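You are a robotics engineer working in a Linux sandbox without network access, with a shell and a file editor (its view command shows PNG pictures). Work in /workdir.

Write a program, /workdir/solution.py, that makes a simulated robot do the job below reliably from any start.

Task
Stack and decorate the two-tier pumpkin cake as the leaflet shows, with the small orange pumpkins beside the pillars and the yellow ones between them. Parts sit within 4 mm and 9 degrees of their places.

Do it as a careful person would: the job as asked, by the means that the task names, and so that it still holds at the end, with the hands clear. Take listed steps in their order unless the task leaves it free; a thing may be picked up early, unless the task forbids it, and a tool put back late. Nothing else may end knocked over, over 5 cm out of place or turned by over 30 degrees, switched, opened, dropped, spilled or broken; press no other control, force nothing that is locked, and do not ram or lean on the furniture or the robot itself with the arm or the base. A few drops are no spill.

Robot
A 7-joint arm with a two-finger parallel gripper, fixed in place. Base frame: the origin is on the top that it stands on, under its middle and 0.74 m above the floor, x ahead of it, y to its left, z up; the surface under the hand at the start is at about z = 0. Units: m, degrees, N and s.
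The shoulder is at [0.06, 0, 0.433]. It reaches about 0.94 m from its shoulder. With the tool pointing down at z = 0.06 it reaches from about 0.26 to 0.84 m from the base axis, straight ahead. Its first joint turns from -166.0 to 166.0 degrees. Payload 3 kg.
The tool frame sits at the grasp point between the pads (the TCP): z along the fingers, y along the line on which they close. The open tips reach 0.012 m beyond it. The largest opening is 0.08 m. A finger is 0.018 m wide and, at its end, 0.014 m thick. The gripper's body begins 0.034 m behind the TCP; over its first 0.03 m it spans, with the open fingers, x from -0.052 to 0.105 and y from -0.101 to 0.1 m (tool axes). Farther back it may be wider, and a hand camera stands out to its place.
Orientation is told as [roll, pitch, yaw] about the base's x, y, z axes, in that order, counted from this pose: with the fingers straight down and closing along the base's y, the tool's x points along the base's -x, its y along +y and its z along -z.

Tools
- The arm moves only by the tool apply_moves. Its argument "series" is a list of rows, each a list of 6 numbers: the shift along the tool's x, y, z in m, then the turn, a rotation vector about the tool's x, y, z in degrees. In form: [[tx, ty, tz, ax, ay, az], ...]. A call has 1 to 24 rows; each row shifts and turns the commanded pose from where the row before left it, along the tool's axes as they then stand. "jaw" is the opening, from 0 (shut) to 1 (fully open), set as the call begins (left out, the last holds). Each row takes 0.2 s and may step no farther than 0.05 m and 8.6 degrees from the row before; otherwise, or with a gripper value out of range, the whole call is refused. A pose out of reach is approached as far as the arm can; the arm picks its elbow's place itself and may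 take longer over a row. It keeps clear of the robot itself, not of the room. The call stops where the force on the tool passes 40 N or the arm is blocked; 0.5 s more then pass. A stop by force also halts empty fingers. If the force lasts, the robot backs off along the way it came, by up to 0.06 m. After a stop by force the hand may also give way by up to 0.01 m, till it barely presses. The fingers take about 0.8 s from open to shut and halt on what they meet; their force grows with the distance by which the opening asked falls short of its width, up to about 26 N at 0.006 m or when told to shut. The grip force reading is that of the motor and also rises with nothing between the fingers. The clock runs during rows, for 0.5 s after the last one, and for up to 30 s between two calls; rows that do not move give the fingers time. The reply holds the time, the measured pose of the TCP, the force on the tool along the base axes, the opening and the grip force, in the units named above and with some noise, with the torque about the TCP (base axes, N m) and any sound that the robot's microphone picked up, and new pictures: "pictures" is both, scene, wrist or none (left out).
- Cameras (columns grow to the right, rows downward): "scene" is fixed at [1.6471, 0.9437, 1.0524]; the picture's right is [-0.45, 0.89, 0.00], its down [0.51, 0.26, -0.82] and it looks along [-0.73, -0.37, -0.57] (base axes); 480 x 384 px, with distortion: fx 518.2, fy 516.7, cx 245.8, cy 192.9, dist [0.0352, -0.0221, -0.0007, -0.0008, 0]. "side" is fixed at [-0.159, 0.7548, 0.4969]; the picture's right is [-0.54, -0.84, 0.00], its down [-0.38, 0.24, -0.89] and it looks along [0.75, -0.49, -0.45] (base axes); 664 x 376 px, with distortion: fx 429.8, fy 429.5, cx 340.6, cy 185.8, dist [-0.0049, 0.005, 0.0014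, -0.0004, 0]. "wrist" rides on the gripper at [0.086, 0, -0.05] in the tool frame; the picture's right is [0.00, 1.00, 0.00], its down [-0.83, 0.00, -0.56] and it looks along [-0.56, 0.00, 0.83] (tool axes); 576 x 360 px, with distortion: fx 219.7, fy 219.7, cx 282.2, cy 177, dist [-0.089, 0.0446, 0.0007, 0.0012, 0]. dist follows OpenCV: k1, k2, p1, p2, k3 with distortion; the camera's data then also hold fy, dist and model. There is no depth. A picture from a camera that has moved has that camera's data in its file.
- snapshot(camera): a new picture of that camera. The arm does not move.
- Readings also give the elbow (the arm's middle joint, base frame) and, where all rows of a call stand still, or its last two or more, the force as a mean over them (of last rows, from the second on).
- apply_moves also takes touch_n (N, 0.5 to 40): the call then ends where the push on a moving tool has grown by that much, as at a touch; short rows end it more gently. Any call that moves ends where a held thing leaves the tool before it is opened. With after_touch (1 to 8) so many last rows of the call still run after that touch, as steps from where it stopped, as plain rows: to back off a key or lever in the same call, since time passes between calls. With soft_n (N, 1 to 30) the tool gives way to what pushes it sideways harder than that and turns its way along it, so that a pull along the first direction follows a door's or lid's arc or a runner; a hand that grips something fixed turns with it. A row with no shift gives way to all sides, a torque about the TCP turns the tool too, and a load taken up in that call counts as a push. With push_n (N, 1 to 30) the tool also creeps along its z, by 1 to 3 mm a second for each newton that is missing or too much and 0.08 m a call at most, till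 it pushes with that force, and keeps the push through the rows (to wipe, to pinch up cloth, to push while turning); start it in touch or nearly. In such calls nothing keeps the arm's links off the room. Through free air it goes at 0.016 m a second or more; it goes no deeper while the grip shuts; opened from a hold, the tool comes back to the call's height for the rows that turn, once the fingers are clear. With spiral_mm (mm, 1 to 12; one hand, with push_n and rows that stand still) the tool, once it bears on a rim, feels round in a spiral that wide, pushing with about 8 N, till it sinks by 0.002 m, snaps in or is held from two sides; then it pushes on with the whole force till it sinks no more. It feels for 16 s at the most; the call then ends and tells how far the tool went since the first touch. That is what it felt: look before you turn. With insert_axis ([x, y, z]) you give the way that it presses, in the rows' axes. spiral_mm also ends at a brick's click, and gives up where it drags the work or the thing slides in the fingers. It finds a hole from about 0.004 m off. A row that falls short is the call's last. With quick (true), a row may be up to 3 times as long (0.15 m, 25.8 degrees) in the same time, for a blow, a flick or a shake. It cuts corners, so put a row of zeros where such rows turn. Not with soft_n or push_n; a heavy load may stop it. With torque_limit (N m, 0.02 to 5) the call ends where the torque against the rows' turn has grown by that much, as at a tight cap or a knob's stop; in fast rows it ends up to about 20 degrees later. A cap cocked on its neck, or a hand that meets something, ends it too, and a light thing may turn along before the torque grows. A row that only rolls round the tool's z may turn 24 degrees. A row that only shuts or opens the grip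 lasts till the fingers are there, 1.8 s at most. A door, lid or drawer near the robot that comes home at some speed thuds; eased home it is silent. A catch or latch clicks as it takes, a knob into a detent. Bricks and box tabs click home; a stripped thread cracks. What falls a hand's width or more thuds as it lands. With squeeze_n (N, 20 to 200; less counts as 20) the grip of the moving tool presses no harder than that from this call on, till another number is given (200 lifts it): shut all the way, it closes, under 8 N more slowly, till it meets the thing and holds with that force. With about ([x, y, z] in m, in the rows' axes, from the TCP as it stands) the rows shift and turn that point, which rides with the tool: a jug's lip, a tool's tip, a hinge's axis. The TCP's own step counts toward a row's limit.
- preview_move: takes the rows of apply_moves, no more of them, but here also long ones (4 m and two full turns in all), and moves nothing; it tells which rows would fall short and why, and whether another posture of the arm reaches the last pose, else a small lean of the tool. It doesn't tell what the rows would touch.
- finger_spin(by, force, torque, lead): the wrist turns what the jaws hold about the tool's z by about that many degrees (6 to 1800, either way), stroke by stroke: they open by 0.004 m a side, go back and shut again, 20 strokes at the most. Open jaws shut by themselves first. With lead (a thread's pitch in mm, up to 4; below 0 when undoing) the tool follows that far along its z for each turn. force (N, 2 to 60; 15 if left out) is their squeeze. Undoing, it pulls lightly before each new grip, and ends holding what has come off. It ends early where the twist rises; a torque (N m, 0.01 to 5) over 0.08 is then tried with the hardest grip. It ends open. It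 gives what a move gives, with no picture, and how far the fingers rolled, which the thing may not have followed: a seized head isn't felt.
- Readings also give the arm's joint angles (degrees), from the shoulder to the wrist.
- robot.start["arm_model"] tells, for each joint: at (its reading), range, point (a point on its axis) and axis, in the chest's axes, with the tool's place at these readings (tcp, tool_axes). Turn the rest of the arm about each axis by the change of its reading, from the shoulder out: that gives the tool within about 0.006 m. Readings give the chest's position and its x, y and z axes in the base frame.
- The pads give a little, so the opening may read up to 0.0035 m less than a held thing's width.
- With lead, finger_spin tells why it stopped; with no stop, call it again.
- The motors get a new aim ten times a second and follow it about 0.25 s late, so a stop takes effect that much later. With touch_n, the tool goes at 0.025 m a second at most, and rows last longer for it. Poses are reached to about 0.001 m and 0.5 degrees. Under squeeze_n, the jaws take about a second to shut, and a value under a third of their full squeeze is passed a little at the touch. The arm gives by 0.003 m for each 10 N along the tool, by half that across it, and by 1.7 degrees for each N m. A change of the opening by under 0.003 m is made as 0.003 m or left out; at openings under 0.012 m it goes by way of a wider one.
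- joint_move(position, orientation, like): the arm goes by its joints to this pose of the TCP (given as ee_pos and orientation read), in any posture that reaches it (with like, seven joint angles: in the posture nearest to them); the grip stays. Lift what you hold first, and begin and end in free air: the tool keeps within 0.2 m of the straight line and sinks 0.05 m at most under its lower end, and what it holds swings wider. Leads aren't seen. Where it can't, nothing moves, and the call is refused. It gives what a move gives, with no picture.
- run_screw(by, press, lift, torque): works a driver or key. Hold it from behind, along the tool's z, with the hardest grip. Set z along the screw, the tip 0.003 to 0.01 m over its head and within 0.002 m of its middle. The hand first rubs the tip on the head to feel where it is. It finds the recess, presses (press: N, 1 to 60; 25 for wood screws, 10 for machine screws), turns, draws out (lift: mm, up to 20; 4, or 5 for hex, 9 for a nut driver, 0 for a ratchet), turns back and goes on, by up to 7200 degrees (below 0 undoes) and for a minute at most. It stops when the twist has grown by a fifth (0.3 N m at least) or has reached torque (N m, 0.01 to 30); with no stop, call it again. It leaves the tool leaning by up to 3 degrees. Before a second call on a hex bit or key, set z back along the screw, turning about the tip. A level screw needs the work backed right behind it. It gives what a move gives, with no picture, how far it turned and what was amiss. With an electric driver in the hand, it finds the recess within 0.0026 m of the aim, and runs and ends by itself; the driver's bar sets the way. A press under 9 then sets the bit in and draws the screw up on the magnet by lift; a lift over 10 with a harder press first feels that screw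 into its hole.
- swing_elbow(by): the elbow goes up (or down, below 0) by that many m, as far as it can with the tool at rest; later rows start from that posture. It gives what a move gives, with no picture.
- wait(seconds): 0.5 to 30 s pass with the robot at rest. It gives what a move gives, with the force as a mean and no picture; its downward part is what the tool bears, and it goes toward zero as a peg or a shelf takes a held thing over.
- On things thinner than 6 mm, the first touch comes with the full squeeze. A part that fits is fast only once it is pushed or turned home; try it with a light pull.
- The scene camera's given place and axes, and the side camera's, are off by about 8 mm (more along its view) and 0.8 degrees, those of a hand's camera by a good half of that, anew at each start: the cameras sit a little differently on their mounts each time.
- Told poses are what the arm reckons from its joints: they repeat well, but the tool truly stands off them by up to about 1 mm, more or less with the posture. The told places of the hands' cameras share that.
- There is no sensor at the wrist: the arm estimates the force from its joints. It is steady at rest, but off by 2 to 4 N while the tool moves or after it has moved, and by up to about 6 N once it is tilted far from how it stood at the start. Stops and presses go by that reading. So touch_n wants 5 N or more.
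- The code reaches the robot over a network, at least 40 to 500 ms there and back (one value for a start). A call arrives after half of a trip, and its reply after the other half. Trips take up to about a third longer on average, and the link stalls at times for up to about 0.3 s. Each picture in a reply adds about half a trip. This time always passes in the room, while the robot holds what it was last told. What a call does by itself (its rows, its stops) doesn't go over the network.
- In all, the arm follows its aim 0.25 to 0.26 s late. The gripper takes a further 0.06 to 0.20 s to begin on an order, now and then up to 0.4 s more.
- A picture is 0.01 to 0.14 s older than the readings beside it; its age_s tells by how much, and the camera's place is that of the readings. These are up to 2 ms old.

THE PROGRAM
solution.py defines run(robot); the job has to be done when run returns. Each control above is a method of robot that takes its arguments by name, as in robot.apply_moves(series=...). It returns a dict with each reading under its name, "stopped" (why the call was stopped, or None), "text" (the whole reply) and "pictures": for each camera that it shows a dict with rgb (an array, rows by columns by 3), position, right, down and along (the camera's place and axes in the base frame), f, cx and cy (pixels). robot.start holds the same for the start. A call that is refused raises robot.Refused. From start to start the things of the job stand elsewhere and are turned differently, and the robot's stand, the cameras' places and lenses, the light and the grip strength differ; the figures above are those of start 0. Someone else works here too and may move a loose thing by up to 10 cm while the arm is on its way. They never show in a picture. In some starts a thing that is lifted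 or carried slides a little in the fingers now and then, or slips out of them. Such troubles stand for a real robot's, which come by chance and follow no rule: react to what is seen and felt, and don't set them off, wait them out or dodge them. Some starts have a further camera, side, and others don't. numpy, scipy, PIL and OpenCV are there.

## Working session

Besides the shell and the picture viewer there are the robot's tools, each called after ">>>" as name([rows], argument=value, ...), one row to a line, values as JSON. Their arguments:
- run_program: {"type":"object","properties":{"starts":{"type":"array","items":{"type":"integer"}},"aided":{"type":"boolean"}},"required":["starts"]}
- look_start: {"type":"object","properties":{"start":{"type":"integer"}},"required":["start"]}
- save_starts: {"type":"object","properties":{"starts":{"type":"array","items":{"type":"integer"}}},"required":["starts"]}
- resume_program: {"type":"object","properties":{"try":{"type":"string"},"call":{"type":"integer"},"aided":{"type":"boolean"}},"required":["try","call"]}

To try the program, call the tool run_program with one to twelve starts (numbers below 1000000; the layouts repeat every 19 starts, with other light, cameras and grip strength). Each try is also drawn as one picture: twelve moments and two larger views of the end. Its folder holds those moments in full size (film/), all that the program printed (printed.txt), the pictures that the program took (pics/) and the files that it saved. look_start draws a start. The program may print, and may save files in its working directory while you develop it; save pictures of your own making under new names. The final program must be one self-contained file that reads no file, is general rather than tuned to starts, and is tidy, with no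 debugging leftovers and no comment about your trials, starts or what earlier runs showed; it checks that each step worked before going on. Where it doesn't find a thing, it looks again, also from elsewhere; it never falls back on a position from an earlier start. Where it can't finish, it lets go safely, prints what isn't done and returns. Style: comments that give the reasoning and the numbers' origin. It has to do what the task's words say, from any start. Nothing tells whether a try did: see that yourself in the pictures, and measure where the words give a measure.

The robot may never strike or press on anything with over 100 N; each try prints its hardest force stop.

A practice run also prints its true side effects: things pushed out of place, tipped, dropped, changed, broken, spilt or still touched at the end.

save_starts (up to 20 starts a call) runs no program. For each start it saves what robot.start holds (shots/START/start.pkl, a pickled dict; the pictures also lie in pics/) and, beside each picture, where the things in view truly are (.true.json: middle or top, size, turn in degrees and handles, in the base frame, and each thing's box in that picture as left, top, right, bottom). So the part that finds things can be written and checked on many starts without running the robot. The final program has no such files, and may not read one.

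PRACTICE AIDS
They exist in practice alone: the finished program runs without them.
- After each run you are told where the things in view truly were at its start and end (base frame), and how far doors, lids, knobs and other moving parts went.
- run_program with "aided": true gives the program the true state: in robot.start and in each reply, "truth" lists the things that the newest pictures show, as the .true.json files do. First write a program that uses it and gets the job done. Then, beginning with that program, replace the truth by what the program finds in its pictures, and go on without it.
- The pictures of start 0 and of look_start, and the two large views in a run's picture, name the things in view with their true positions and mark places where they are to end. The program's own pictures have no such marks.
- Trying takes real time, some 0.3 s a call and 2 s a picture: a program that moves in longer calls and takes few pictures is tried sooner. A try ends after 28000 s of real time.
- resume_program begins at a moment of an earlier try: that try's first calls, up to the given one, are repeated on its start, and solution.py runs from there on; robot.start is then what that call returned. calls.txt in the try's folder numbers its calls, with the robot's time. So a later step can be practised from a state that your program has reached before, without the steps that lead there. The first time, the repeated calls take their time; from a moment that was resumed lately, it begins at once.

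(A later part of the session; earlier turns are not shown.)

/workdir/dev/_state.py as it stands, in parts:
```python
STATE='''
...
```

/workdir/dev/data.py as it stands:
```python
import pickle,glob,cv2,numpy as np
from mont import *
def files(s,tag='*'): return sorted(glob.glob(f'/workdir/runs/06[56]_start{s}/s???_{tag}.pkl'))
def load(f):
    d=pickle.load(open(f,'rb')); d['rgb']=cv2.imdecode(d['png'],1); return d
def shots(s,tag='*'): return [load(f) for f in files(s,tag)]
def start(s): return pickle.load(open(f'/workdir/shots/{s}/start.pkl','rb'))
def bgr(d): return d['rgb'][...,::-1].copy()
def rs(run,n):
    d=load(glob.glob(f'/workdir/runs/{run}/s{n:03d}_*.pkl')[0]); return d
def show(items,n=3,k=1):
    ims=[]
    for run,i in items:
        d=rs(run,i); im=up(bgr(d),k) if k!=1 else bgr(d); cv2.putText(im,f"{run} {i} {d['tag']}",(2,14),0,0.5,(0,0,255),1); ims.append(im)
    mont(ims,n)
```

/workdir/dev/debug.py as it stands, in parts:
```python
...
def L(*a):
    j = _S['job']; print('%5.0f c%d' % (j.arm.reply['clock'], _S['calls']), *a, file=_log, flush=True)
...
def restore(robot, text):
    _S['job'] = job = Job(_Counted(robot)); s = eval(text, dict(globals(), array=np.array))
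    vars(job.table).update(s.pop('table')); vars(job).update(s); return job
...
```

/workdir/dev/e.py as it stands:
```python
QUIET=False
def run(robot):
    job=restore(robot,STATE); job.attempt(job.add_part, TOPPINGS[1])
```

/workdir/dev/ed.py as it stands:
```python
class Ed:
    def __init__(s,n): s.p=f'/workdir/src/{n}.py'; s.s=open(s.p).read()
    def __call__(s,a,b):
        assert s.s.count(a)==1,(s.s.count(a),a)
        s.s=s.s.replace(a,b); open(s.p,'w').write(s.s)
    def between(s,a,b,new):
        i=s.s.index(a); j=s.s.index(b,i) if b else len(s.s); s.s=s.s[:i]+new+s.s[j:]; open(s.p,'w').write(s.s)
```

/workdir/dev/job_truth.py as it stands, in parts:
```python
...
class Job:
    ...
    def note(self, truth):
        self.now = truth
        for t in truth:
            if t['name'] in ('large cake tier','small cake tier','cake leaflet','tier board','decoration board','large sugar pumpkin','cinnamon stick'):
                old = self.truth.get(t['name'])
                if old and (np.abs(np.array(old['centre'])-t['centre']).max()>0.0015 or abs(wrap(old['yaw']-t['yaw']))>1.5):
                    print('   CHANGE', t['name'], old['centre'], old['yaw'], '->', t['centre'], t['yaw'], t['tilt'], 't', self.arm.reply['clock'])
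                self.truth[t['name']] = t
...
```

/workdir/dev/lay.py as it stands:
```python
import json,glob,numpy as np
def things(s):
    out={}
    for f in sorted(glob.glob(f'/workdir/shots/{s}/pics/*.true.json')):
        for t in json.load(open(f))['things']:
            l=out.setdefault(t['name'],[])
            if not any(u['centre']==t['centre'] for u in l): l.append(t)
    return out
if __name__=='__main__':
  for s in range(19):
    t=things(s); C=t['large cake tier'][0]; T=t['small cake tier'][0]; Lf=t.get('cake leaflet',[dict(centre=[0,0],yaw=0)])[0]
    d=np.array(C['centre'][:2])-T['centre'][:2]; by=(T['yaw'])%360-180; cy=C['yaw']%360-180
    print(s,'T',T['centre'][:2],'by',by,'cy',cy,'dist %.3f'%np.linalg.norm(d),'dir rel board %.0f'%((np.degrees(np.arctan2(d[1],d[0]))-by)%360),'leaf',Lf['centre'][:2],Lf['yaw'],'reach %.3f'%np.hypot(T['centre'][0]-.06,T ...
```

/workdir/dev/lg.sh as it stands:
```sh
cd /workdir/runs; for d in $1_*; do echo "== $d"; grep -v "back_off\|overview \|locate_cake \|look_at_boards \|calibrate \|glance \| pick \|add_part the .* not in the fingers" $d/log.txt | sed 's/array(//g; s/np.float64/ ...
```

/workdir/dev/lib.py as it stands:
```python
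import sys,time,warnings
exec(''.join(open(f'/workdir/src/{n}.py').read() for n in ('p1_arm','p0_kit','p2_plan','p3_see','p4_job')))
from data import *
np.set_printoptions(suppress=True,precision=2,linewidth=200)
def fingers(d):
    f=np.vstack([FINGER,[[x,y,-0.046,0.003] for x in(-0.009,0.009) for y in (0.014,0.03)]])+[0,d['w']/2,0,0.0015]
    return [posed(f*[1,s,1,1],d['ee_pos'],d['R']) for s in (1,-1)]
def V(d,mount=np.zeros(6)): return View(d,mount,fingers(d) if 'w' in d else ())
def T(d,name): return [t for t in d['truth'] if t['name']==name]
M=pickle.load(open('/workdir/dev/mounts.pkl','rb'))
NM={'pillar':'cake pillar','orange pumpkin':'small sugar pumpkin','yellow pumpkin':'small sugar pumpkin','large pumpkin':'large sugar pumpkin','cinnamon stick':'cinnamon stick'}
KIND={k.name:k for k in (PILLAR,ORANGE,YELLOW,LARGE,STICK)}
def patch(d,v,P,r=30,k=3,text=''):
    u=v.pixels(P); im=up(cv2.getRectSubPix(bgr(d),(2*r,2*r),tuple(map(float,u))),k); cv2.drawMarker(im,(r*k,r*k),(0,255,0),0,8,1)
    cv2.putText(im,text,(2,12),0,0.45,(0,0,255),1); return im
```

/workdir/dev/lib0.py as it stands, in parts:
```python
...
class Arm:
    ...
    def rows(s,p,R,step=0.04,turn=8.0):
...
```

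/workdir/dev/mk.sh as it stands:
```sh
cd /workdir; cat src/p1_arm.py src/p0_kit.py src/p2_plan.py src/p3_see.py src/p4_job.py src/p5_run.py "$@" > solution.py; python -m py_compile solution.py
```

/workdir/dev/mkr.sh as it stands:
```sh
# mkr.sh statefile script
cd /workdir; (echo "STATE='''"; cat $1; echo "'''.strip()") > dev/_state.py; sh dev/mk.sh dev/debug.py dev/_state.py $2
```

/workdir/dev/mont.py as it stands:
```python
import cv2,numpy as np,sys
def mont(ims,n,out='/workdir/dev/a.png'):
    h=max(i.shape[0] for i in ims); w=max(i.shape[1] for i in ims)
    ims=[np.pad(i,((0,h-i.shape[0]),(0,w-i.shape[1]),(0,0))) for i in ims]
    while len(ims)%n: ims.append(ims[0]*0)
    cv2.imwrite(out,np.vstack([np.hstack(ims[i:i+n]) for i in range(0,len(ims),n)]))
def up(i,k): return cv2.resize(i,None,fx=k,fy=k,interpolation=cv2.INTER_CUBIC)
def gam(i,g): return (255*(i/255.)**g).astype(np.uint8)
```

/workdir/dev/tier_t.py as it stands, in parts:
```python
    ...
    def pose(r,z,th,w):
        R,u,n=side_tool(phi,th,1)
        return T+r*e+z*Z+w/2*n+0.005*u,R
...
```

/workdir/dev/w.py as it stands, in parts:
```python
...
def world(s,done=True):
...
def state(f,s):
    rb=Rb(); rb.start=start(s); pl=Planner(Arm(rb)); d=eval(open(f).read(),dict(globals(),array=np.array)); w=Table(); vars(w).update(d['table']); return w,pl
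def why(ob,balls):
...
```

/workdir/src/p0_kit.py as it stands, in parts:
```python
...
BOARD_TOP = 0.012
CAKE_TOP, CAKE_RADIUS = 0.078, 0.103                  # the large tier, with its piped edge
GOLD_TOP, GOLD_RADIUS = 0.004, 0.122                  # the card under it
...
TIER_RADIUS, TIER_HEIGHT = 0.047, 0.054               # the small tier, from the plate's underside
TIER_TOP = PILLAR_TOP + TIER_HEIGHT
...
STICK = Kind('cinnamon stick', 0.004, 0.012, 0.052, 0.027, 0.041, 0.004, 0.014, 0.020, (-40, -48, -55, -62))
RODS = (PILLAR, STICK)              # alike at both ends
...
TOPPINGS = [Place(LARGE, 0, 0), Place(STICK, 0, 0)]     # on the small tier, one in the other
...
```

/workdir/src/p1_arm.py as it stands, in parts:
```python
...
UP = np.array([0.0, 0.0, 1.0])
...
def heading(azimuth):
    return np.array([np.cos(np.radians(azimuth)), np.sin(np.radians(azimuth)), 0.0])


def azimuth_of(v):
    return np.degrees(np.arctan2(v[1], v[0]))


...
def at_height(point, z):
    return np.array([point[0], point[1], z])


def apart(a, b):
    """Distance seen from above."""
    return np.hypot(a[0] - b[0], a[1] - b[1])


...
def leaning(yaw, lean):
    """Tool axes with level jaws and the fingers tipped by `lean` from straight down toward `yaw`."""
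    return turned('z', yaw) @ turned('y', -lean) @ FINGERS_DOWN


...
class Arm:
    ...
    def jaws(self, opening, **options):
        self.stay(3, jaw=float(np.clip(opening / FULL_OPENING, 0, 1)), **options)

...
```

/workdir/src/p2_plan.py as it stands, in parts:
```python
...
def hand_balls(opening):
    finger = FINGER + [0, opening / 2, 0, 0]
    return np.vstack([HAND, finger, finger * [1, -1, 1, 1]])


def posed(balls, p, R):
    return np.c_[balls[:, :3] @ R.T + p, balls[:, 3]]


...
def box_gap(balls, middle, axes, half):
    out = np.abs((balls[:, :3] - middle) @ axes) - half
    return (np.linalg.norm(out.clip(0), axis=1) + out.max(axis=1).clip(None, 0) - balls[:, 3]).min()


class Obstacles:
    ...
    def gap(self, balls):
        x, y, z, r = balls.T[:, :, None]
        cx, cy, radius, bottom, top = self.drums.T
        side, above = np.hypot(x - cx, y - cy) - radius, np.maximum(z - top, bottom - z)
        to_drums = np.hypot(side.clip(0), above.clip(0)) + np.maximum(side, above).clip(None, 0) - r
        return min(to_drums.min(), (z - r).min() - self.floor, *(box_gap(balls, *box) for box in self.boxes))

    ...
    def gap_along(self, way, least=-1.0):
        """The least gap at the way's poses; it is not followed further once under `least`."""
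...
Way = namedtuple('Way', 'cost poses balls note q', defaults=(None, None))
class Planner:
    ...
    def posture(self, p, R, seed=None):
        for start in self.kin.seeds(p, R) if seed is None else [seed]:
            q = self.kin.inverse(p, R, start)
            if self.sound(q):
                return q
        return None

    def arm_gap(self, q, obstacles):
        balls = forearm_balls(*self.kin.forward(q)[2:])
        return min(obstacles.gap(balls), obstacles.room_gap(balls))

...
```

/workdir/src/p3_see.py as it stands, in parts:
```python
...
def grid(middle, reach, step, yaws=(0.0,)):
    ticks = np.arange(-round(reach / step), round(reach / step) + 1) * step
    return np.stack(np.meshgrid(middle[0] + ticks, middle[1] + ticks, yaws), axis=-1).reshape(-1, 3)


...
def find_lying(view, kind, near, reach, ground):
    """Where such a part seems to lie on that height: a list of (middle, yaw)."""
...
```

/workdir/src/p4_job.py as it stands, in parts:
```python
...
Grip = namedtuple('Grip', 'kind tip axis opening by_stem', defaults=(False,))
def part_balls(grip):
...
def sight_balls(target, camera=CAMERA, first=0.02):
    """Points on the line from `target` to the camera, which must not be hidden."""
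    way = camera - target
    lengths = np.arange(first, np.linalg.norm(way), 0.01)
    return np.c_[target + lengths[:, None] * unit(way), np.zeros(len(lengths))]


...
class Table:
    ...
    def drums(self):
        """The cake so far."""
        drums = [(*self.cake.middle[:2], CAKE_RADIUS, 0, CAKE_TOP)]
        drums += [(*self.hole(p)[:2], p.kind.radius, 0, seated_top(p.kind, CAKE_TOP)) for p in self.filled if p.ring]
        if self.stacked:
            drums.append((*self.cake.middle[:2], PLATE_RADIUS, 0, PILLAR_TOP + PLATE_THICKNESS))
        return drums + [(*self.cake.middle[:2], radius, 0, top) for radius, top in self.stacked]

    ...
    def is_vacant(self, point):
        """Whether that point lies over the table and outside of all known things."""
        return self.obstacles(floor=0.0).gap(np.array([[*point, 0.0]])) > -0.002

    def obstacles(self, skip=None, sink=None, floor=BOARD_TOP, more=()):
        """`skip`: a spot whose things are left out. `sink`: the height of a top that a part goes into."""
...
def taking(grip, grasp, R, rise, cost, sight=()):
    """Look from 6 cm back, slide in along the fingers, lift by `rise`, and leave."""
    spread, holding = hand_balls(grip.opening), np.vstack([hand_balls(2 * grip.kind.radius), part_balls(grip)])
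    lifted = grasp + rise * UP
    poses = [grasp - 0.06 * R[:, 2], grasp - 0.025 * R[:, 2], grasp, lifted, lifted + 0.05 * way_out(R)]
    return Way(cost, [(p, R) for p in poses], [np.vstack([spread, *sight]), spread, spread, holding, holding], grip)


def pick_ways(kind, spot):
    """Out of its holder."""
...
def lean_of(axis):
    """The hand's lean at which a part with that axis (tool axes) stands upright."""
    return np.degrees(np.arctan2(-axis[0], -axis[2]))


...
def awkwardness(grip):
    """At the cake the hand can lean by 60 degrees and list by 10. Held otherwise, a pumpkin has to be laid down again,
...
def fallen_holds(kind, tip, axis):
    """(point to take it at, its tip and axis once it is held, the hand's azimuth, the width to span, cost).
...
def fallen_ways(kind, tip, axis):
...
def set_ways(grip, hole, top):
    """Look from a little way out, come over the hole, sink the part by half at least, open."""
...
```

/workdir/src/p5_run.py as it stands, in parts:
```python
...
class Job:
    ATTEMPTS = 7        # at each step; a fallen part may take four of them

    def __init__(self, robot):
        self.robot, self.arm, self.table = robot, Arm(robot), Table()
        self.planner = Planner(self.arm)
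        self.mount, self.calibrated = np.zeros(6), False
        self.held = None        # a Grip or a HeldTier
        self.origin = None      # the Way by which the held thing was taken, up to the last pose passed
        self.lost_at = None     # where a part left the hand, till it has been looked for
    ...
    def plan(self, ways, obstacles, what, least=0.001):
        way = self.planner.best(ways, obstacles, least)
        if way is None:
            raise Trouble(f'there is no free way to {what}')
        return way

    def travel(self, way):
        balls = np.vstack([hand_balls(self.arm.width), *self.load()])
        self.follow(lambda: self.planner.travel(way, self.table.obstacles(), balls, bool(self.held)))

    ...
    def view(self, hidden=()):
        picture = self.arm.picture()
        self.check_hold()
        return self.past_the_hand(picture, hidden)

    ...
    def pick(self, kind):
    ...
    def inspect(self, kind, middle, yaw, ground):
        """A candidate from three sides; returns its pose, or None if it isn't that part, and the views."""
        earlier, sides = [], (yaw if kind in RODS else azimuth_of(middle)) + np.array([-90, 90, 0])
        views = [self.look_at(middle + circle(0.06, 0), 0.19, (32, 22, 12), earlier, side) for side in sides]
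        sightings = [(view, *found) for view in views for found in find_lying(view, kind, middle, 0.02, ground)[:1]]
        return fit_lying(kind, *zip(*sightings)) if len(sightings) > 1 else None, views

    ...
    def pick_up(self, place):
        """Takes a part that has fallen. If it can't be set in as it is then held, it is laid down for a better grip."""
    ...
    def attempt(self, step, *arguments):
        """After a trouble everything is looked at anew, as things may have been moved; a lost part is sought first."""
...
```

```bash
cd /workdir; sh dev/lg.sh 191 | head -24
```

```text
== 191_start208
607 c0 check_holder False
628 c8 find_fallen cinnamon stick ([183.8, 268.5, 15.4]), 'err', [0.2, 0.5, 0.6]), 'tilt', 91, 90, 'share', (0.93))
628 c8 TROUBLE in pick_up there is no free way to the fallen cinnamon stick pic 3
684 c24 check_holder True
698 c34 check_holder False
801 c83 find_fallen cinnamon stick ([347.3, 283.1, 1.1]), 'err', [-163.3, -14.1, 14.9]), 'tilt', 91, 90, 'share', (0.75))
801 c83 TROUBLE in pick_up there is no free way to the fallen cinnamon stick pic 28
865 c110 check_holder True
```

```bash
cd /workdir/dev; cat > t35.py <<'E'
from w import *
import collections
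w,pl=state('/workdir/runs/190_start208/state383_add_part.txt',208%19)
axis=heading(24); tip=np.array([0.1838,0.2685,0.0154])-0.02*axis
middle=at_height(tip+0.029*axis,0); near=grid(middle,0.06,0.006)+BOARD_TOP*UP
flat=[(*p[:2],0.0045,0,BOARD_TOP) for p in near]
ob=w.obstacles(floor=0.0,more=flat); ob0=w.obstacles(floor=0.0)
ws=sorted(fallen_ways(STICK,tip,axis),key=lambda w:w.cost); print(len(ws))
c=collections.Counter(); rows=[]
for way in ws:
    g=ob.gap_along(way,0.001)
    if g<0.001: c['gap']+=1; continue
    qs=[pl.posture(*p) for p in way.poses]
    if any(q is None for q in qs): c['ik']+=1; rows.append((way.cost,g*1e3,'ik',[q is None for q in qs])); continue
    c['arm' if min(pl.arm_gap(q,ob) for q in qs)<0.004 else 'ok']+=1
print(c); print(rows[:5])
best=sorted(((ob.gap_along(w_),w_) for w_ in ws[::3]),key=lambda x:-x[0])[:6]
for g,w_ in best: print(round(g*1e3,1),round(w_.cost,1),round(lean_of(w_.note.axis)),(w_.poses[2][0]*1e3),[why(ob0,posed(b,*p)) for p,b in zip(w_.poses,w_.balls)][2])
E
python t35.py
```

```text
10080
Counter({'gap': 10080})
[]
0.4 3.8 -90 [185.44 269.23  24.4 ]  12r9  f 12
0.4 9.1 -90 [192.02 272.16  24.4 ]   6box f 12
0.4 10.1 90 [175.58 264.84  24.4 ]   7box f 12
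0.4 10.5 -90 [188.73 270.7   24.4 ]   2box f 12
0.4 5.1 -90 [192.02 272.16  24.4 ]   7r9  f 12
0.4 6.1 -90 [192.02 272.16  24.4 ]   9r9  f 12
```

```bash
cd /workdir/dev; python - <<'E'
from ed import Ed
e=Ed('p4_job')
e.between("def fallen_ways","def laying_ways",'''def fallen_ways(kind, tip, axis):
    """The tips pass its middle by 2 mm at least; along a rod, the lower corners of leaning tips will do."""
    for (point, held_tip, held_axis, yaw, width, cost), turn, lean, spare in itertools.product(
            fallen_holds(kind, tip, axis), (0, 180), range(-42, 43, 6), (0.016, 0.01)):
        R = leaning(yaw + turn, lean)
        shortest = 0.01 + 0.009 * abs(np.tan(np.radians(lean))) * (kind in RODS)
        for short in [*np.arange(0, shortest - 0.0005, 0.003), shortest]:
            grasp = point - short * R[:, 2]
            grip = Grip(kind, R.T @ (held_tip - grasp), R.T @ held_axis, width + spare)
            if (part_balls(grip) @ [0, 0, 1, -1]).min() > -0.033:       # clear of the gripper's body
                yield taking(grip, grasp, R, 0.02, cost + awkwardness(grip) + short / 0.004 - spare / 0.006)


''')
e.between("    def is_vacant","    def obstacles",'''    def has_room(self, kind, middle):
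        """Whether such a part can lie there, and not half in the table, the gold card or a known thing."""
        return self.obstacles(floor=0.0, more=[self.card()]).gap(np.array([[*middle, kind.radius / 2]])) > 0

''')
e('''    def top(self, hole):''','''    def card(self):
        return (*self.cake.middle[:2], GOLD_RADIUS, 0, GOLD_TOP)

    def top(self, hole):''')
e=Ed('p5_run')
e("self.table.is_vacant(fit.tip","self.table.has_room(kind, fit.tip")
e("[(*table.cake.middle[:2], GOLD_RADIUS, 0, GOLD_TOP)] +","[table.card()] +")
e("""        way = self.plan(fallen_ways(kind, tip, axis), table.obstacles(floor=0.0, more=flat), f'the fallen {kind.name}')
""","""        way = self.plan(fallen_ways(kind, tip, axis), table.obstacles(floor=0.0, more=flat), f'the fallen {kind.name}', 0.0)
""")
E
cat >> t35.py <<'E'
way=pl.best(ws,ob,0.0); print(way.cost,lean_of(way.note.axis),way.poses[2][0],way.note.tip, way.q)
hole=w.hole(TOPPINGS[1]); sw=pl.best(set_ways(way.note,hole,w.top(hole)),w.obstacles(sink=hole[2])); print(sw and (sw.cost,sw.note))
E
time python t35.py | tail -2; cd ..; sh dev/mkr.sh runs/190_start208/state383_add_part.txt dev/e.py
```

```text
Still running in the background as job /tmp/bash_jobs.1000/89ce277e1b4d (pid 24382).
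```

```bash
cat /tmp/bash_jobs.1000/89ce277e1b4d/std*
```

```text
real	11m48.263s
user	8m6.607s
sys	3m41.620s
4.065239040547005 -66.0 [0.2  0.27 0.03] [-0.03  0.    0.03] [  58.14   25.26    0.68  149.94   29.01   27.93 -173.64]
(np.float64(0.2943544036104232), 330)
```

>>> resume_program(try="190_start208", call=383, aided=true)

```text
start 208: the program crashed; ended at 2589 s after 997 calls; force stops 0; side effects: cake stalk on the floor; picture: runs/192_start208/film.png
truly, at the start (base frame, m): cake pillar middle [0.692, 0.386, 0.07], turned -179.0 degrees; cake pillar middle [0.757, 0.387, 0.07], turned -179.0 degrees; cake pillar middle [0.822, 0.388, 0.07], turned -179.0 degrees; small sugar pumpkin middle [0.262, 0.393, 0.036], turned 175.0 degrees; small sugar pumpkin middle [0.197, 0.399, 0.036], turned 175.0 degrees; small sugar pumpkin middle [0.191, 0.334, 0.036], turned 175.0 degrees; small sugar pumpkin middle [0.256, 0.328, 0.036], turned 175.0 degrees; small sugar pumpkin middle [0.132, 0.405, 0.036], turned 175.0 degrees; small sugar pumpkin middle [0.126, 0.34, 0.036], turned 175.0 degrees; small cake tier middle [0.759, 0.237, 0.073], turned -179.0 degrees; large sugar pumpkin middle [0.222, 0.236, 0.041], turned 175.0 degrees; cinnamon stick middle [0.137, 0.244, 0.032], turned 175.0 degrees; cake leaflet middle [0.488, -0.028, 0.133], turned 179.0 degrees; large cake tier middle [0.465, 0.255, 0.039], turned -180.0 degrees; decoration board middle [0.187, 0.289, 0.017], turned 175.0 degrees
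truly, at the end (base frame, m): cake pillar middle [0.465, 0.21, 0.07], turned -88.0 degrees; cake pillar middle [0.504, 0.277, 0.07], turned -123.0 degrees; cake pillar middle [0.426, 0.277, 0.07], turned -134.0 degrees; small sugar pumpkin middle [0.535, 0.215, 0.08], turned 69.0 degrees; small sugar pumpkin middle [0.395, 0.296, 0.08], turned -112.0 degrees; small sugar pumpkin middle [0.465, 0.336, 0.08], turned -166.0 degrees; small sugar pumpkin middle [0.535, 0.296, 0.08], turned -179.0 degrees; small cake tier middle [0.465, 0.256, 0.148], turned -60.0 degrees; large sugar pumpkin middle [0.464, 0.256, 0.188], turned 95.0 degrees; cinnamon stick middle [0.477, 0.776, -0.736], turned 20.0 degrees; large cake tier middle [0.465, 0.255, 0.039], turned -180.0 degrees; tier board middle [0.758, 0.272, 0.026], turned -179.0 degrees; cake leaflet middle [0.488, -0.028, 0.133], turned 179.0 degrees; decoration board middle [0.187, 0.289, 0.017], turned 175.0 degrees
TROUBLE find_fallen no cinnamon stick was found
TROUBLE find_fallen no cinnamon stick was found
TROUBLE find_fallen no cinnamon stick was found
TROUBLE pick_up the cinnamon stick is not in the fingers
TROUBLE find_fallen no cinnamon stick was found
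TROUBLE find_fallen no cinnamon stick was found
TROUBLE find_fallen no cinnamon stick was found
Traceback (most recent call last):
  File "solution.py", line 2423, in run
    job=restore(robot,STATE); job.attempt(job.add_part, TOPPINGS[1])
                              ~~~~~~~~~~~^^^^^^^^^^^^^^^^^^^^^^^^^^^
  File "solution.py", line 2081, in attempt
    raise Trouble(last)
<run_path>.Trouble: no cinnamon stick was found
```

```bash
cd /workdir; sh dev/lg.sh 192 | head -24; ls runs/192_start208/*.pkl | sed 's/.*\/s//; s/.pkl//' | head -24 | tr '\n' ' '; grep -n "jaw" runs/192_start208/all.txt | head -8 | cut -c1-150
```

```text
== 192_start208
606 c0 check_holder False
910 c153 TROUBLE in find_fallen no cinnamon stick was found pic 48
948 c171 STOP joint_move the held thing left the tool; the commanded pose is now the measured o [-0.1, 1.7, 1.7]
1252 c325 TROUBLE in find_fallen no cinnamon stick was found pic 106
1568 c486 TROUBLE in find_fallen no cinnamon stick was found pic 161
1660 c532 find_fallen cinnamon stick ([339.6, 255.1, 10. ]), 'err', [ 137.4, 520.9, -746. ]), 'tilt', 84, 90, 'share', (0.81))
1697 c538 STOP apply_moves row 9: TOUCH [-0.2, 0.7, 1.1]
1705 c541 TROUBLE in pick_up the cinnamon stick is not in the fingers pic 179
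1707 c542 check_holder False
1962 c677 TROUBLE in find_fallen no cinnamon stick was found pic 222
2292 c847 TROUBLE in find_fallen no cinnamon stick was found pic 280
2589 c997 TROUBLE in find_fallen no cinnamon stick was found pic 332
000_fallencandidates 001_inspect 002_inspect 003_inspect 004_inspect 005_inspect 006_inspect 007_fallencandidates 008_fallencandidates 009_inspect 010_inspect 011_inspect 012_inspect 013_inspect 014_inspect 015_inspect 016_inspect 017_inspect 018_inspect 019_inspect 020_inspect 021_inspect 022_inspect 023_inspect 533:533 apply 3 jaw 0.0393 1691.2 [0.3332, 0.2515, 0.1354] [0.0, -9.1, 45.1] [0.6, 0.0, 1.6] 0.0389 0.0 
539:539 apply 3 jaw 0.0252 1701.4 [0.3286, 0.267, 0.0269] [-0.1, 42.1, 138.4] [0.2, 1.2, 1.2] 0.025 0.3 
540:540 apply 3 jaw 0.0110 1703.4 [0.3286, 0.267, 0.0269] [-0.1, 42.1, 138.4] [-0.2, 1.0, 1.1] 0.0109 0.1 
541:541 apply 3 jaw 0.0000 1704.9 [0.3286, 0.267, 0.0268] [-0.1, 42.1, 138.4] [-0.2, 1.1, 1.1] 0.0 16.2 
```

```bash
cd /workdir/dev; cat > t36.py <<'E'
from lib import *
for i in (0,1,7,8):
    d=rs('192_start208',i); print(i,d['w'],[(t['centre'],t['tilt']) for t in T(d,'cinnamon stick')])
show([('192_start208',0),('192_start208',1)],2)
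E
python t36.py; head -3 ../runs/192_start208/all.txt | cut -c1-150; sed -n '381,385p' ../runs/192_start208/calls.txt;  sed -n '169,172p' ../runs/192_start208/all.txt | cut -c1-150; grep -n "imwrite" mont.py
```

```text
0 0.0061 [([0.186, 0.33, 0.263], 44)]
1 0.0061 [([0.366, 0.296, 0.121], 38)]
7 0.0061 [([0.484, 0.222, 0.269], 21)]
8 0.0061 [([0.748, 0.245, 0.269], 21)]
1 joint 0  613.9 [0.1877, 0.3372, 0.2761] [0.0, -4.9, -105.1] [0.9, -0.4, -0.5] 0.0061 22.3 
2 apply 1  614.7 [0.1877, 0.3371, 0.276] [0.0, -4.9, -105.2] [1.0, -0.4, -0.5] 0.0061 22.3 
3 joint 0  622.0 [0.3601, 0.297, 0.135] [0.2, 1.0, -14.7] [-0.7, 0.2, 0.5] 0.0061 22.6 
381 603.9 s apply_moves
382 605.2 s apply_moves
383 606.5 s apply_moves
384 613.9 s joint_move
385 614.7 s apply_moves
169 joint 0  947.0 [0.7592, 0.2728, 0.2551] [0.2, 8.0, 75.2] [0.3, 0.7, 1.4] 0.006 22.6 
170 apply 1  947.9 [0.7592, 0.273, 0.2555] [0.1, 8.0, 75.3] [0.3, 0.7, 1.5] 0.006 22.0 
171 joint 0  950.7 [0.5001, 0.3832, 0.2788] [0.1, 12.7, 46.8] [-0.1, 1.7, 1.7] 0.0 0.7 the held thing left the tool; the comman
172 joint 0  953.0 [0.2325, 0.2982, 0.2517] [0.1, 17.7, 15.0] [2.1, 0.6, 1.5] 0.0 0.7 
6:    cv2.imwrite(out,np.vstack([np.hstack(ims[i:i+n]) for i in range(0,len(ims),n)]))
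```

```bash
cd /workdir/dev; python - <<'E'
from ed import Ed
e=Ed('p5_run')
e.between("            grounds = [(spot, 0.22","    def inspect(",'''            grounds = [(spot, 0.22, BOARD_TOP / 2), (table.cake.middle, CAKE_RADIUS, CAKE_TOP)]
            things = table.obstacles(floor=0.0, more=[(*table.cake.middle[:2], GOLD_RADIUS + 0.01, 0, 0.02)] * (kind is STICK))
            for middle, reach, ground in grounds + [(table.cake.middle, TIER_RADIUS, TIER_TOP)] * bool(table.stacked):
                found = [(p, yaw) for p, yaw in find_lying(view, kind, middle, reach, ground) if apart(p, middle) < reach]
                for p, yaw in sorted(found, key=lambda pose: apart(pose[0], spot)):
                    if things.gap(sight_balls(p, view.origin, 0.0)) > -0.002:
                        yield p, yaw, ground

''')
e('''is not a known thing: (middle, yaw, the height that it lies on)."""''','''is not a known thing: (middle, yaw, the height that it lies on).

        The gold card's shaded rim looks just like the stick, so that is left out too.
        """''')
E
cat > e.py <<'E'
QUIET=False
def run(robot):
    job=restore(robot,STATE); arm=job.arm; rng=np.random.default_rng(int(arm.p[0]*1e4)); place=TOPPINGS[IDX]; kind=place.kind
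    job.pick(kind)
    for n in range(3):
        a=job.table.holders[-1][1]; b=job.table.cake.middle
        p=at_height(a+rng.uniform(0.15,0.4)*(b-a)+np.r_[rng.normal(0,0.015,2),0],0.12); R=leaning(azimuth_of(a-b)+180+rng.uniform(-30,30),-30)
        way=job.planner.best([Way(0.01*abs(y),[(p,leaning(azimuth_of(b-a)+y,-30))],[hand_balls(0.02)]) for y in range(-180,180,20)],job.table.obstacles())
        job.travel(way); arm.jaws(kind.opening); arm.jaws(0.0); L('DROP',arm.p*1e3); job.held=None; job.lost_at=arm.p
        try: job.attempt(lambda: job.held or job.pick_up(place))
        except Trouble as e: L('GAVE UP',e); return
    job.attempt(job.add_part, place)
IDX=1
E
sed -i 's/    ATTEMPTS = 7 /    ATTEMPTS = 7 /' ../src/p5_run.py; echo "Job.ATTEMPTS=3" >> e.py; cd ..; ls runs/190_start2*/state3[5-9]*add_part.txt; sh dev/mkr.sh runs/190_start208/state374_add_part.txt dev/e.py
```

```text
runs/190_start208/state374_add_part.txt
runs/190_start208/state383_add_part.txt
runs/190_start210/state361_add_part.txt
runs/190_start210/state390_add_part.txt
runs/190_start211/state364_add_part.txt
runs/190_start211/state395_add_part.txt
runs/190_start212/state380_add_part.txt
runs/190_start218/state377_add_part.txt
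runs/190_start224/state350_add_part.txt
runs/190_start224/state381_add_part.txt
```

>>> resume_program(try="190_start208", call=374, aided=true)

```text
start 208: the program crashed; ended at 607 s after 9 calls; force stops 0; side effects: none; picture: runs/193_start208/film.png
truly, at the start (base frame, m): cake pillar middle [0.692, 0.386, 0.07], turned -179.0 degrees; cake pillar middle [0.757, 0.387, 0.07], turned -179.0 degrees; cake pillar middle [0.822, 0.388, 0.07], turned -179.0 degrees; small sugar pumpkin middle [0.262, 0.393, 0.036], turned 175.0 degrees; small sugar pumpkin middle [0.197, 0.399, 0.036], turned 175.0 degrees; small sugar pumpkin middle [0.191, 0.334, 0.036], turned 175.0 degrees; small sugar pumpkin middle [0.256, 0.328, 0.036], turned 175.0 degrees; small sugar pumpkin middle [0.132, 0.405, 0.036], turned 175.0 degrees; small sugar pumpkin middle [0.126, 0.34, 0.036], turned 175.0 degrees; small cake tier middle [0.759, 0.237, 0.073], turned -179.0 degrees; large sugar pumpkin middle [0.222, 0.236, 0.041], turned 175.0 degrees; cinnamon stick middle [0.137, 0.244, 0.032], turned 175.0 degrees; cake leaflet middle [0.488, -0.028, 0.133], turned 179.0 degrees; large cake tier middle [0.465, 0.255, 0.039], turned -180.0 degrees; decoration board middle [0.187, 0.289, 0.017], turned 175.0 degrees
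truly, at the end (base frame, m): cake pillar middle [0.465, 0.21, 0.07], turned -88.0 degrees; cake pillar middle [0.504, 0.278, 0.07], turned -123.0 degrees; cake pillar middle [0.426, 0.277, 0.07], turned -134.0 degrees; small sugar pumpkin middle [0.466, 0.174, 0.08], turned -6.0 degrees; small sugar pumpkin middle [0.535, 0.215, 0.08], turned 69.0 degrees; small sugar pumpkin middle [0.395, 0.296, 0.08], turned -112.0 degrees; small sugar pumpkin middle [0.465, 0.336, 0.08], turned -166.0 degrees; small sugar pumpkin middle [0.535, 0.295, 0.08], turned -179.0 degrees; small sugar pumpkin middle [0.394, 0.214, 0.08], turned 54.0 degrees; small cake tier middle [0.464, 0.256, 0.148], turned -60.0 degrees; large sugar pumpkin middle [0.464, 0.256, 0.188], turned 95.0 degrees; cinnamon stick middle [0.175, 0.264, 0.017], turned 119.0 degrees; decoration board middle [0.187, 0.289, 0.017], turned 175.0 degrees; large cake tier middle [0.465, 0.255, 0.039], turned -180.0 degrees; cake leaflet middle [0.488, -0.028, 0.133], turned 179.0 degrees
TROUBLE pick the cinnamon stick is not in the fingers
Traceback (most recent call last):
  File "solution.py", line 2429, in run
    job.pick(kind)
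    ~~~~~~~~^^^^^^
  File "solution.py", line 2173, in w
    try: r = f(self, *a, **k)
             ~^^^^^^^^^^^^^^^
  File "solution.py", line 1657, in pick
    self.take(way._replace(poses=[(p + found[0][1] - spot, R) for p, R in way.poses]))
    ~~~~~~~~~^^^^^^^^^^^^^^^^^^^^^^^^^^^^^^^^^^^^^^^^^^^^^^^^^^^^^^^^^^^^^^^^^^^^^^^^^
  File "solution.py", line 1685, in take
    self.go(*way.poses[4])
    ~~~~~~~^^^^^^^^^^^^^^^
  File "solution.py", line 1500, in go
    self.follow(lambda: self.arm.move(p, R, **options))
    ~~~~~~~~~~~^^^^^^^^^^^^^^^^^^^^^^^^^^^^^^^^^^^^^^^^
  File "solution.py", line 1489, in follow
    self.check_hold()
    ~~~~~~~~~~~~~~~^^
  File "solution.py", line 1480, in check_hold
    raise Trouble(f'the {grip.kind.name} is not in the fingers')
<run_path>.Trouble: the cinnamon stick is not in the fingers
```

```bash
cd /workdir; sh dev/lg.sh 193 | head -30
```

```text
== 193_start208
605 c9 STOP apply_moves row 3: the held thing left the tool; the commanded pose is [1.5, -0.1, -0.2]
```

```bash
cd /workdir; sed -i 's/^    job.pick(kind)$/    job.attempt(lambda: job.held or (job.pick(kind) if job.lost_at is None else job.pick_up(place)))/' dev/e.py; sh dev/mkr.sh runs/190_start208/state374_add_part.txt dev/e.py
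```

```text
(no output)
```

>>> resume_program(try="190_start208", call=374, aided=true)

```text
start 208: the program ran to its end; ended at 837 s after 89 calls; force stops 0; side effects: none; picture: runs/194_start208/film.png
truly, at the start (base frame, m): cake pillar middle [0.692, 0.386, 0.07], turned -179.0 degrees; cake pillar middle [0.757, 0.387, 0.07], turned -179.0 degrees; cake pillar middle [0.822, 0.388, 0.07], turned -179.0 degrees; small sugar pumpkin middle [0.262, 0.393, 0.036], turned 175.0 degrees; small sugar pumpkin middle [0.197, 0.399, 0.036], turned 175.0 degrees; small sugar pumpkin middle [0.191, 0.334, 0.036], turned 175.0 degrees; small sugar pumpkin middle [0.256, 0.328, 0.036], turned 175.0 degrees; small sugar pumpkin middle [0.132, 0.405, 0.036], turned 175.0 degrees; small sugar pumpkin middle [0.126, 0.34, 0.036], turned 175.0 degrees; small cake tier middle [0.759, 0.237, 0.073], turned -179.0 degrees; large sugar pumpkin middle [0.222, 0.236, 0.041], turned 175.0 degrees; cinnamon stick middle [0.137, 0.244, 0.032], turned 175.0 degrees; cake leaflet middle [0.488, -0.028, 0.133], turned 179.0 degrees; large cake tier middle [0.465, 0.255, 0.039], turned -180.0 degrees; decoration board middle [0.187, 0.289, 0.017], turned 175.0 degrees
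truly, at the end (base frame, m): cake pillar middle [0.465, 0.21, 0.07], turned -88.0 degrees; cake pillar middle [0.504, 0.278, 0.07], turned -123.0 degrees; cake pillar middle [0.426, 0.277, 0.07], turned -134.0 degrees; small sugar pumpkin middle [0.466, 0.174, 0.08], turned -6.0 degrees; small sugar pumpkin middle [0.535, 0.215, 0.08], turned 69.0 degrees; small sugar pumpkin middle [0.395, 0.296, 0.08], turned -112.0 degrees; small sugar pumpkin middle [0.465, 0.336, 0.08], turned -166.0 degrees; small sugar pumpkin middle [0.535, 0.295, 0.08], turned -179.0 degrees; small sugar pumpkin middle [0.394, 0.214, 0.08], turned 54.0 degrees; small cake tier middle [0.464, 0.256, 0.148], turned -60.0 degrees; large sugar pumpkin middle [0.464, 0.256, 0.188], turned 95.0 degrees; cinnamon stick middle [0.207, 0.244, 0.016], turned -54.0 degrees; decoration board middle [0.187, 0.289, 0.017], turned 175.0 degrees; large cake tier middle [0.465, 0.255, 0.039], turned -180.0 degrees; cake leaflet middle [0.488, -0.028, 0.133], turned 179.0 degrees
TROUBLE pick_up the fingers did not get down beside the cinnamon stick
TROUBLE pick_up the fingers did not get down beside the cinnamon stick
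TROUBLE pick_up there is no free way to the fallen cinnamon stick
```

```bash
cd /workdir; sh dev/lg.sh 194 | head -30
```

```text
== 194_start208
612 c13 DROP [222.7 246.5 119.7]
648 c27 find_fallen cinnamon stick ([206.9, 244.2, 15. ]), 'err', [ 0.1, -0.2, 1. ]), 'tilt', 91, 90, 'share', (0.92))
684 c31 STOP apply_moves row 9: TOUCH [1.1, -0.2, 4.2]
686 c31 TROUBLE in pick_up the fingers did not get down beside the cinnamon stick pic 7
755 c63 find_fallen cinnamon stick ([207. , 244.2, 15.2]), 'err', [ 0. , -0.2, 0.8]), 'tilt', 91, 90, 'share', (0.92))
789 c67 STOP apply_moves row 9: TOUCH [0.0, 0.3, 0.9]
791 c67 TROUBLE in pick_up the fingers did not get down beside the cinnamon stick pic 22
837 c89 find_fallen cinnamon stick ([207. , 244.1, 15.3]), 'err', [ 0. , -0.1, 0.7]), 'tilt', 91, 90, 'share', (0.91))
837 c89 TROUBLE in pick_up there is no free way to the fallen cinnamon stick pic 32
837 c89 GAVE UP there is no free way to the fallen cinnamon stick
```

```bash
cd /workdir; sed -n '28,33p;65,68p' runs/194_start208/all.txt | cut -c1-150; cat > dev/t36.py <<'E'
from lib import *
show([('194_start208',5),('194_start208',7)],2)
E
cd dev; python t36.py; grep -n "def mont" -A1 mont.py
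```

```text
28 apply 3 jaw 0.0356 680.5 [0.2324, 0.2693, 0.1305] [0.0, 11.2, 44.8] [1.3, 0.7, -0.1] 0.036 0.1 
29 joint 0  682.3 [0.2351, 0.2972, 0.0729] [-0.1, 42.0, 66.0] [0.2, 0.6, 1.0] 0.036 0.1 
30 apply 2  683.5 [0.2259, 0.2763, 0.0471] [-0.1, 41.9, 65.9] [1.0, 0.5, 1.1] 0.036 0.0 
31 apply 9  685.9 [0.222, 0.2663, 0.0344] [0.0, 41.4, 65.9] [1.1, -0.2, 4.2] 0.036 0.1 stopped in row 9: the force on the tool 
32 apply 9  688.4 [0.2324, 0.2899, 0.0643] [0.1, 41.7, 65.9] [0.9, 0.2, 1.7] 0.036 0.1 
33 joint 0  690.5 [0.2321, 0.2904, 0.4139] [-0.1, 41.6, 65.9] [0.4, 0.7, 0.1] 0.036 0.0 
65 joint 0  787.8 [0.2355, 0.2978, 0.0732] [0.0, 42.2, 66.2] [0.0, -0.4, 0.9] 0.036 0.2 
66 apply 2  788.9 [0.226, 0.2763, 0.047] [-0.1, 42.1, 66.0] [1.2, 1.3, 1.7] 0.036 0.0 
67 apply 9  791.4 [0.2219, 0.2666, 0.0347] [0.0, 41.3, 66.1] [0.0, 0.3, 0.9] 0.036 0.0 stopped in row 9: the force on the tool 
68 apply 9  793.8 [0.2321, 0.2899, 0.0641] [-0.3, 41.9, 65.9] [1.8, -1.7, 0.7] 0.036 0.0 
2:def mont(ims,n,out='/workdir/dev/a.png'):
3-    h=max(i.shape[0] for i in ims); w=max(i.shape[1] for i in ims)
```

```bash
cd /workdir/dev; python - <<'E'
from ed import Ed
e=Ed('p4_job')
e("""    return Way(cost, [(p, R) for p in poses], [np.vstack([spread, *sight]), spread, spread, holding, holding], grip)
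""","""    arriving = np.vstack([spread, spread - [0, 0, 0.012, 0]])       # else a holder fits between two poses
    return Way(cost, [(p, R) for p in poses], [np.vstack([spread, *sight]), spread, arriving, holding, holding], grip)
""")
e("range(-42, 43, 6), (0.016, 0.01)):","range(-42, 43, 6), (0.016, 0.01, 0.006)):")
e=Ed('p2_plan')
e("""        x, y, z, r = balls.T[:, :, None]
        cx, cy, radius, bottom, top = self.drums.T
        side, above = np.hypot(x - cx, y - cy) - radius, np.maximum(z - top, bottom - z)
        to_drums = np.hypot(side.clip(0), above.clip(0)) + np.maximum(side, above).clip(None, 0) - r
        return min(to_drums.min(), (z - r).min() - self.floor, *(box_gap(balls, *box) for box in self.boxes))
""","""        \"\"\"The many flat drums that make up a board are only tried against the balls near the ground.\"\"\"
        lowest, flat = balls[:, 2] - balls[:, 3], self.drums[:, 4] <= BOARD_TOP
        return min(drum_gap(balls, self.drums[~flat]), drum_gap(balls[lowest < 3 * BOARD_TOP], self.drums[flat]),
                   lowest.min() - self.floor, *(box_gap(balls, *box) for box in self.boxes))
""")
e("""class Obstacles:""","""def drum_gap(balls, drums):
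    (x, y, z, r), (cx, cy, radius, bottom, top) = balls.T[:, :, None], drums.T
    side, above = np.hypot(x - cx, y - cy) - radius, np.maximum(z - top, bottom - z)
    return (np.hypot(side.clip(0), above.clip(0)) + np.maximum(side, above).clip(None, 0) - r).min(initial=1.0)


class Obstacles:""")
E
cat > t37.py <<'E'
from w import *
w,pl=state('/workdir/runs/190_start208/state383_add_part.txt',208%19); rng=np.random.default_rng(int(sys.argv[1])); t0=time.time()
cases=[(np.array([0.207,0.2442,0.0153]),36)]*(sys.argv[1]=='1')+[(np.r_[rng.uniform([0.15,0.23],[0.29,0.33]),0.0153],rng.uniform(0,180)) for _ in range(30)]
for m,yaw in cases:
    axis=heading(yaw); tip=m-0.02*axis
    if time.time()-t0>200: break
    if w.obstacles(floor=0).gap(np.array([[*(tip+h*axis),0.003] for h in (0,.01,.02,.03,.04)]))<0: continue
    near=grid(m,0.06,0.006)+BOARD_TOP*UP; ob=w.obstacles(floor=0.0,more=[(*p[:2],0.0045,0,BOARD_TOP) for p in near]); t=time.time()
    way=pl.best(fallen_ways(STICK,tip,axis),ob,0.0)
    if way is None: print(np.round(m[:2]*1e3),round(yaw),'NONE %.0fs'%(time.time()-t),end='; '); continue
    hole=w.hole(TOPPINGS[1]); sw=pl.best(set_ways(way.note,hole,w.top(hole)),w.obstacles(sink=hole[2]))
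    print('c%.1f l%d g%.1f'%(way.cost,lean_of(way.note.axis),ob.gap_along(way)*1e3),'ok' if sw else 'NOSET','%.0fs'%(time.time()-t),end='; ')
E
python t37.py 1 > o1.txt & python t37.py 2 > o2.txt; wait; cat o1.txt o2.txt; echo; (python t7.py | grep -c NO) 
```

```text
c14.1 l-96 g0.2 NOSET 67s; c4.2 l-78 g1.4 ok 14s; c10.2 l-84 g1.4 ok 44s; c4.2 l-78 g1.5 ok 12s; c4.2 l-72 g0.7 ok 11s; c5.0 l-102 g1.5 NOSET 9s; c7.6 l-60 g0.5 ok 15s; c4.1 l-66 g1.8 ok 9s; c5.1 l-72 g0.2 ok 10s; c4.2 l-72 g1.7 ok 9s; c5.0 l72 g1.7 ok 12s; c4.2 l-60 g1.9 ok 15s; c4.3 l-84 g1.4 ok 15s; c4.5 l-84 g1.4 ok 13s; c4.2 l-90 g1.3 NOSET 17s; c4.3 l-90 g1.3 NOSET 20s; c5.0 l-78 g0.0 ok 18s; c7.1 l-66 g1.8 ok 22s; c4.2 l-90 g1.3 NOSET 12s; c7.2 l-84 g1.4 ok 18s; c7.1 l-72 g0.8 ok 24s; c4.1 l-72 g1.7 ok 10s; c4.2 l-84 g1.4 ok 10s; c4.2 l-90 g1.3 NOSET 11s; 
1
```

```bash
cd /workdir/dev; python - <<'E'
from ed import Ed
e=Ed('p4_job')
e("        return abs(lean + 15) / 30\n","        return abs(lean + 15) / 30 + 4 * (abs(lean) > 85)        # a level hand seldom finds room at the cake\n")
E
python t7.py > o1.txt; grep NO o1.txt | cut -c1-250; awk -F'|' '{printf "%s;", $11}' o1.txt; cd ..; sh dev/mkr.sh runs/190_start208/state374_add_part.txt dev/e.py
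```

```text
15 3/3 l15 d62 | 2/2 l15 d62 | 1/1 l15 d62 | 6/6 l-15 d16 | 5/5 l-15 d16 | 4/4 l-15 d16 | 3/3 l-15 d16 | 2/2 l-15 d16 | 1/1 l-22 d15 | 1/1 l-25 d16 | NOPICK 12s
 1/1 l-40 d11 13s; 1/1 l-40 d11 20s; 1/1 l-40 d11 28s; 1/1 l-40 d11 14s; 1/1 l-40 d11 22s; 1/1 l-40 d11 16s; 1/1 l-40 d11 15s; 1/1 l-40 d11 12s; 1/1 l-40 d11 20s; 1/1 l-40 d11 25s; 1/1 l-40 d11 16s; 1/1 l-40 d11 22s; 1/1 l-40 d11 17s; 1/1 l-40 d11 19s; 1/1 l-48 d11 18s; NOPICK 12s; 1/1 l-40 d11 12s; 1/1 l-48 d11 13s; 1/1 l-40 d11 14s;
```

```bash
cd /workdir/dev; cat > t38.py <<'E'
from w import *
for s in range(19):
    w,pl=world(s); k,spot=[e for e in w.waiting if e[0] is STICK][0]; w.waiting=[e for e in w.waiting if e[0] is STICK]
    ob=w.obstacles(skip=spot); way=pl.best(pick_ways(STICK,spot),ob,-0.002)
    print(s,way and ('%.1f'%(ob.gap_along(way)*1e3),round(lean_of(way.note.axis))),end='; ')
    if s==15: print([why(ob,posed(b,*p)) for p,b in zip(way.poses,way.balls)])
E
python t38.py
```

```text
0 ('8.1', -40); 1 ('17.0', -40); 2 ('8.1', -40); 3 ('12.0', -40); 4 ('7.9', -40); 5 ('12.6', -40); 6 ('11.8', -40); 7 ('4.1', -40); 8 ('17.0', -40); 9 ('17.0', -40); 10 ('11.9', -40); 11 ('9.6', -40); 12 ('8.8', -40); 13 ('12.8', -40); 14 ('2.4', -48); 15 ('1.0', -40); ['  4box f 60', ' 11box f 37', '  9box f 17', '  1box f 17', ' 22box f 55']
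16 ('10.3', -40); 17 ('4.1', -48); 18 ('12.1', -40); 
```

>>> resume_program(try="190_start208", call=374, aided=true)

```text
start 208: the program ran to its end; ended at 871 s after 88 calls; force stops 0; side effects: none; picture: runs/195_start208/film.png
truly, at the start (base frame, m): cake pillar middle [0.692, 0.386, 0.07], turned -179.0 degrees; cake pillar middle [0.757, 0.387, 0.07], turned -179.0 degrees; cake pillar middle [0.822, 0.388, 0.07], turned -179.0 degrees; small sugar pumpkin middle [0.262, 0.393, 0.036], turned 175.0 degrees; small sugar pumpkin middle [0.197, 0.399, 0.036], turned 175.0 degrees; small sugar pumpkin middle [0.191, 0.334, 0.036], turned 175.0 degrees; small sugar pumpkin middle [0.256, 0.328, 0.036], turned 175.0 degrees; small sugar pumpkin middle [0.132, 0.405, 0.036], turned 175.0 degrees; small sugar pumpkin middle [0.126, 0.34, 0.036], turned 175.0 degrees; small cake tier middle [0.759, 0.237, 0.073], turned -179.0 degrees; large sugar pumpkin middle [0.222, 0.236, 0.041], turned 175.0 degrees; cinnamon stick middle [0.137, 0.244, 0.032], turned 175.0 degrees; cake leaflet middle [0.488, -0.028, 0.133], turned 179.0 degrees; large cake tier middle [0.465, 0.255, 0.039], turned -180.0 degrees; decoration board middle [0.187, 0.289, 0.017], turned 175.0 degrees
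truly, at the end (base frame, m): cake pillar middle [0.465, 0.21, 0.07], turned -88.0 degrees; cake pillar middle [0.504, 0.278, 0.07], turned -123.0 degrees; cake pillar middle [0.426, 0.277, 0.07], turned -134.0 degrees; small sugar pumpkin middle [0.466, 0.174, 0.08], turned -6.0 degrees; small sugar pumpkin middle [0.535, 0.215, 0.08], turned 69.0 degrees; small sugar pumpkin middle [0.395, 0.296, 0.08], turned -112.0 degrees; small sugar pumpkin middle [0.465, 0.336, 0.08], turned -166.0 degrees; small sugar pumpkin middle [0.535, 0.295, 0.08], turned -179.0 degrees; small sugar pumpkin middle [0.394, 0.214, 0.08], turned 54.0 degrees; small cake tier middle [0.464, 0.256, 0.148], turned -60.0 degrees; large sugar pumpkin middle [0.464, 0.256, 0.188], turned 95.0 degrees; cinnamon stick middle [0.275, 0.432, 0.004], turned -95.0 degrees; decoration board middle [0.187, 0.289, 0.017], turned 175.0 degrees; large cake tier middle [0.465, 0.255, 0.039], turned -180.0 degrees
TROUBLE put_back the cinnamon stick is not in the fingers
TROUBLE pick_up the cinnamon stick is not in the fingers
TROUBLE pick_up the cinnamon stick is not in the fingers
```

```bash
cd /workdir; sh dev/lg.sh 195 | head -30
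```

```text
== 195_start208
612 c13 DROP [222.5 245.9 119.7]
638 c21 find_fallen cinnamon stick ([206.5, 258. , 15.1]), 'err', [ 0.5, -0. , 0.9]), 'tilt', 90, 90, 'share', (0.96))
665 c30 pick_up 0.0063 -66 [-26.7 -0.3 26.1]
691 c36 DROP [189.2 251.7 119.9]
711 c44 find_fallen cinnamon stick ([ 61. , 315.4, 3.1]), 'err', [-0. , 0.6, 0.9]), 'tilt', 90, 90, 'share', (0.95))
747 c57 STOP apply_moves row 14: the held thing left the tool; the commanded pose is [0.4, -0.9, 0.3]
750 c57 TROUBLE in put_back the cinnamon stick is not in the fingers pic 8
766 c65 find_fallen cinnamon stick ([286.3, 441.3, 3.7]), 'err', [-0.3, 0.7, 0.3]), 'tilt', 91, 90, 'share', (0.94))
809 c72 TROUBLE in pick_up the cinnamon stick is not in the fingers pic 12
827 c81 find_fallen cinnamon stick ([280.8, 442.2, 3.4]), 'err', [ 0.2, -0.2, 0.6]), 'tilt', 91, 90, 'share', (0.92))
871 c88 TROUBLE in pick_up the cinnamon stick is not in the fingers pic 16
871 c88 GAVE UP the cinnamon stick is not in the fingers
```

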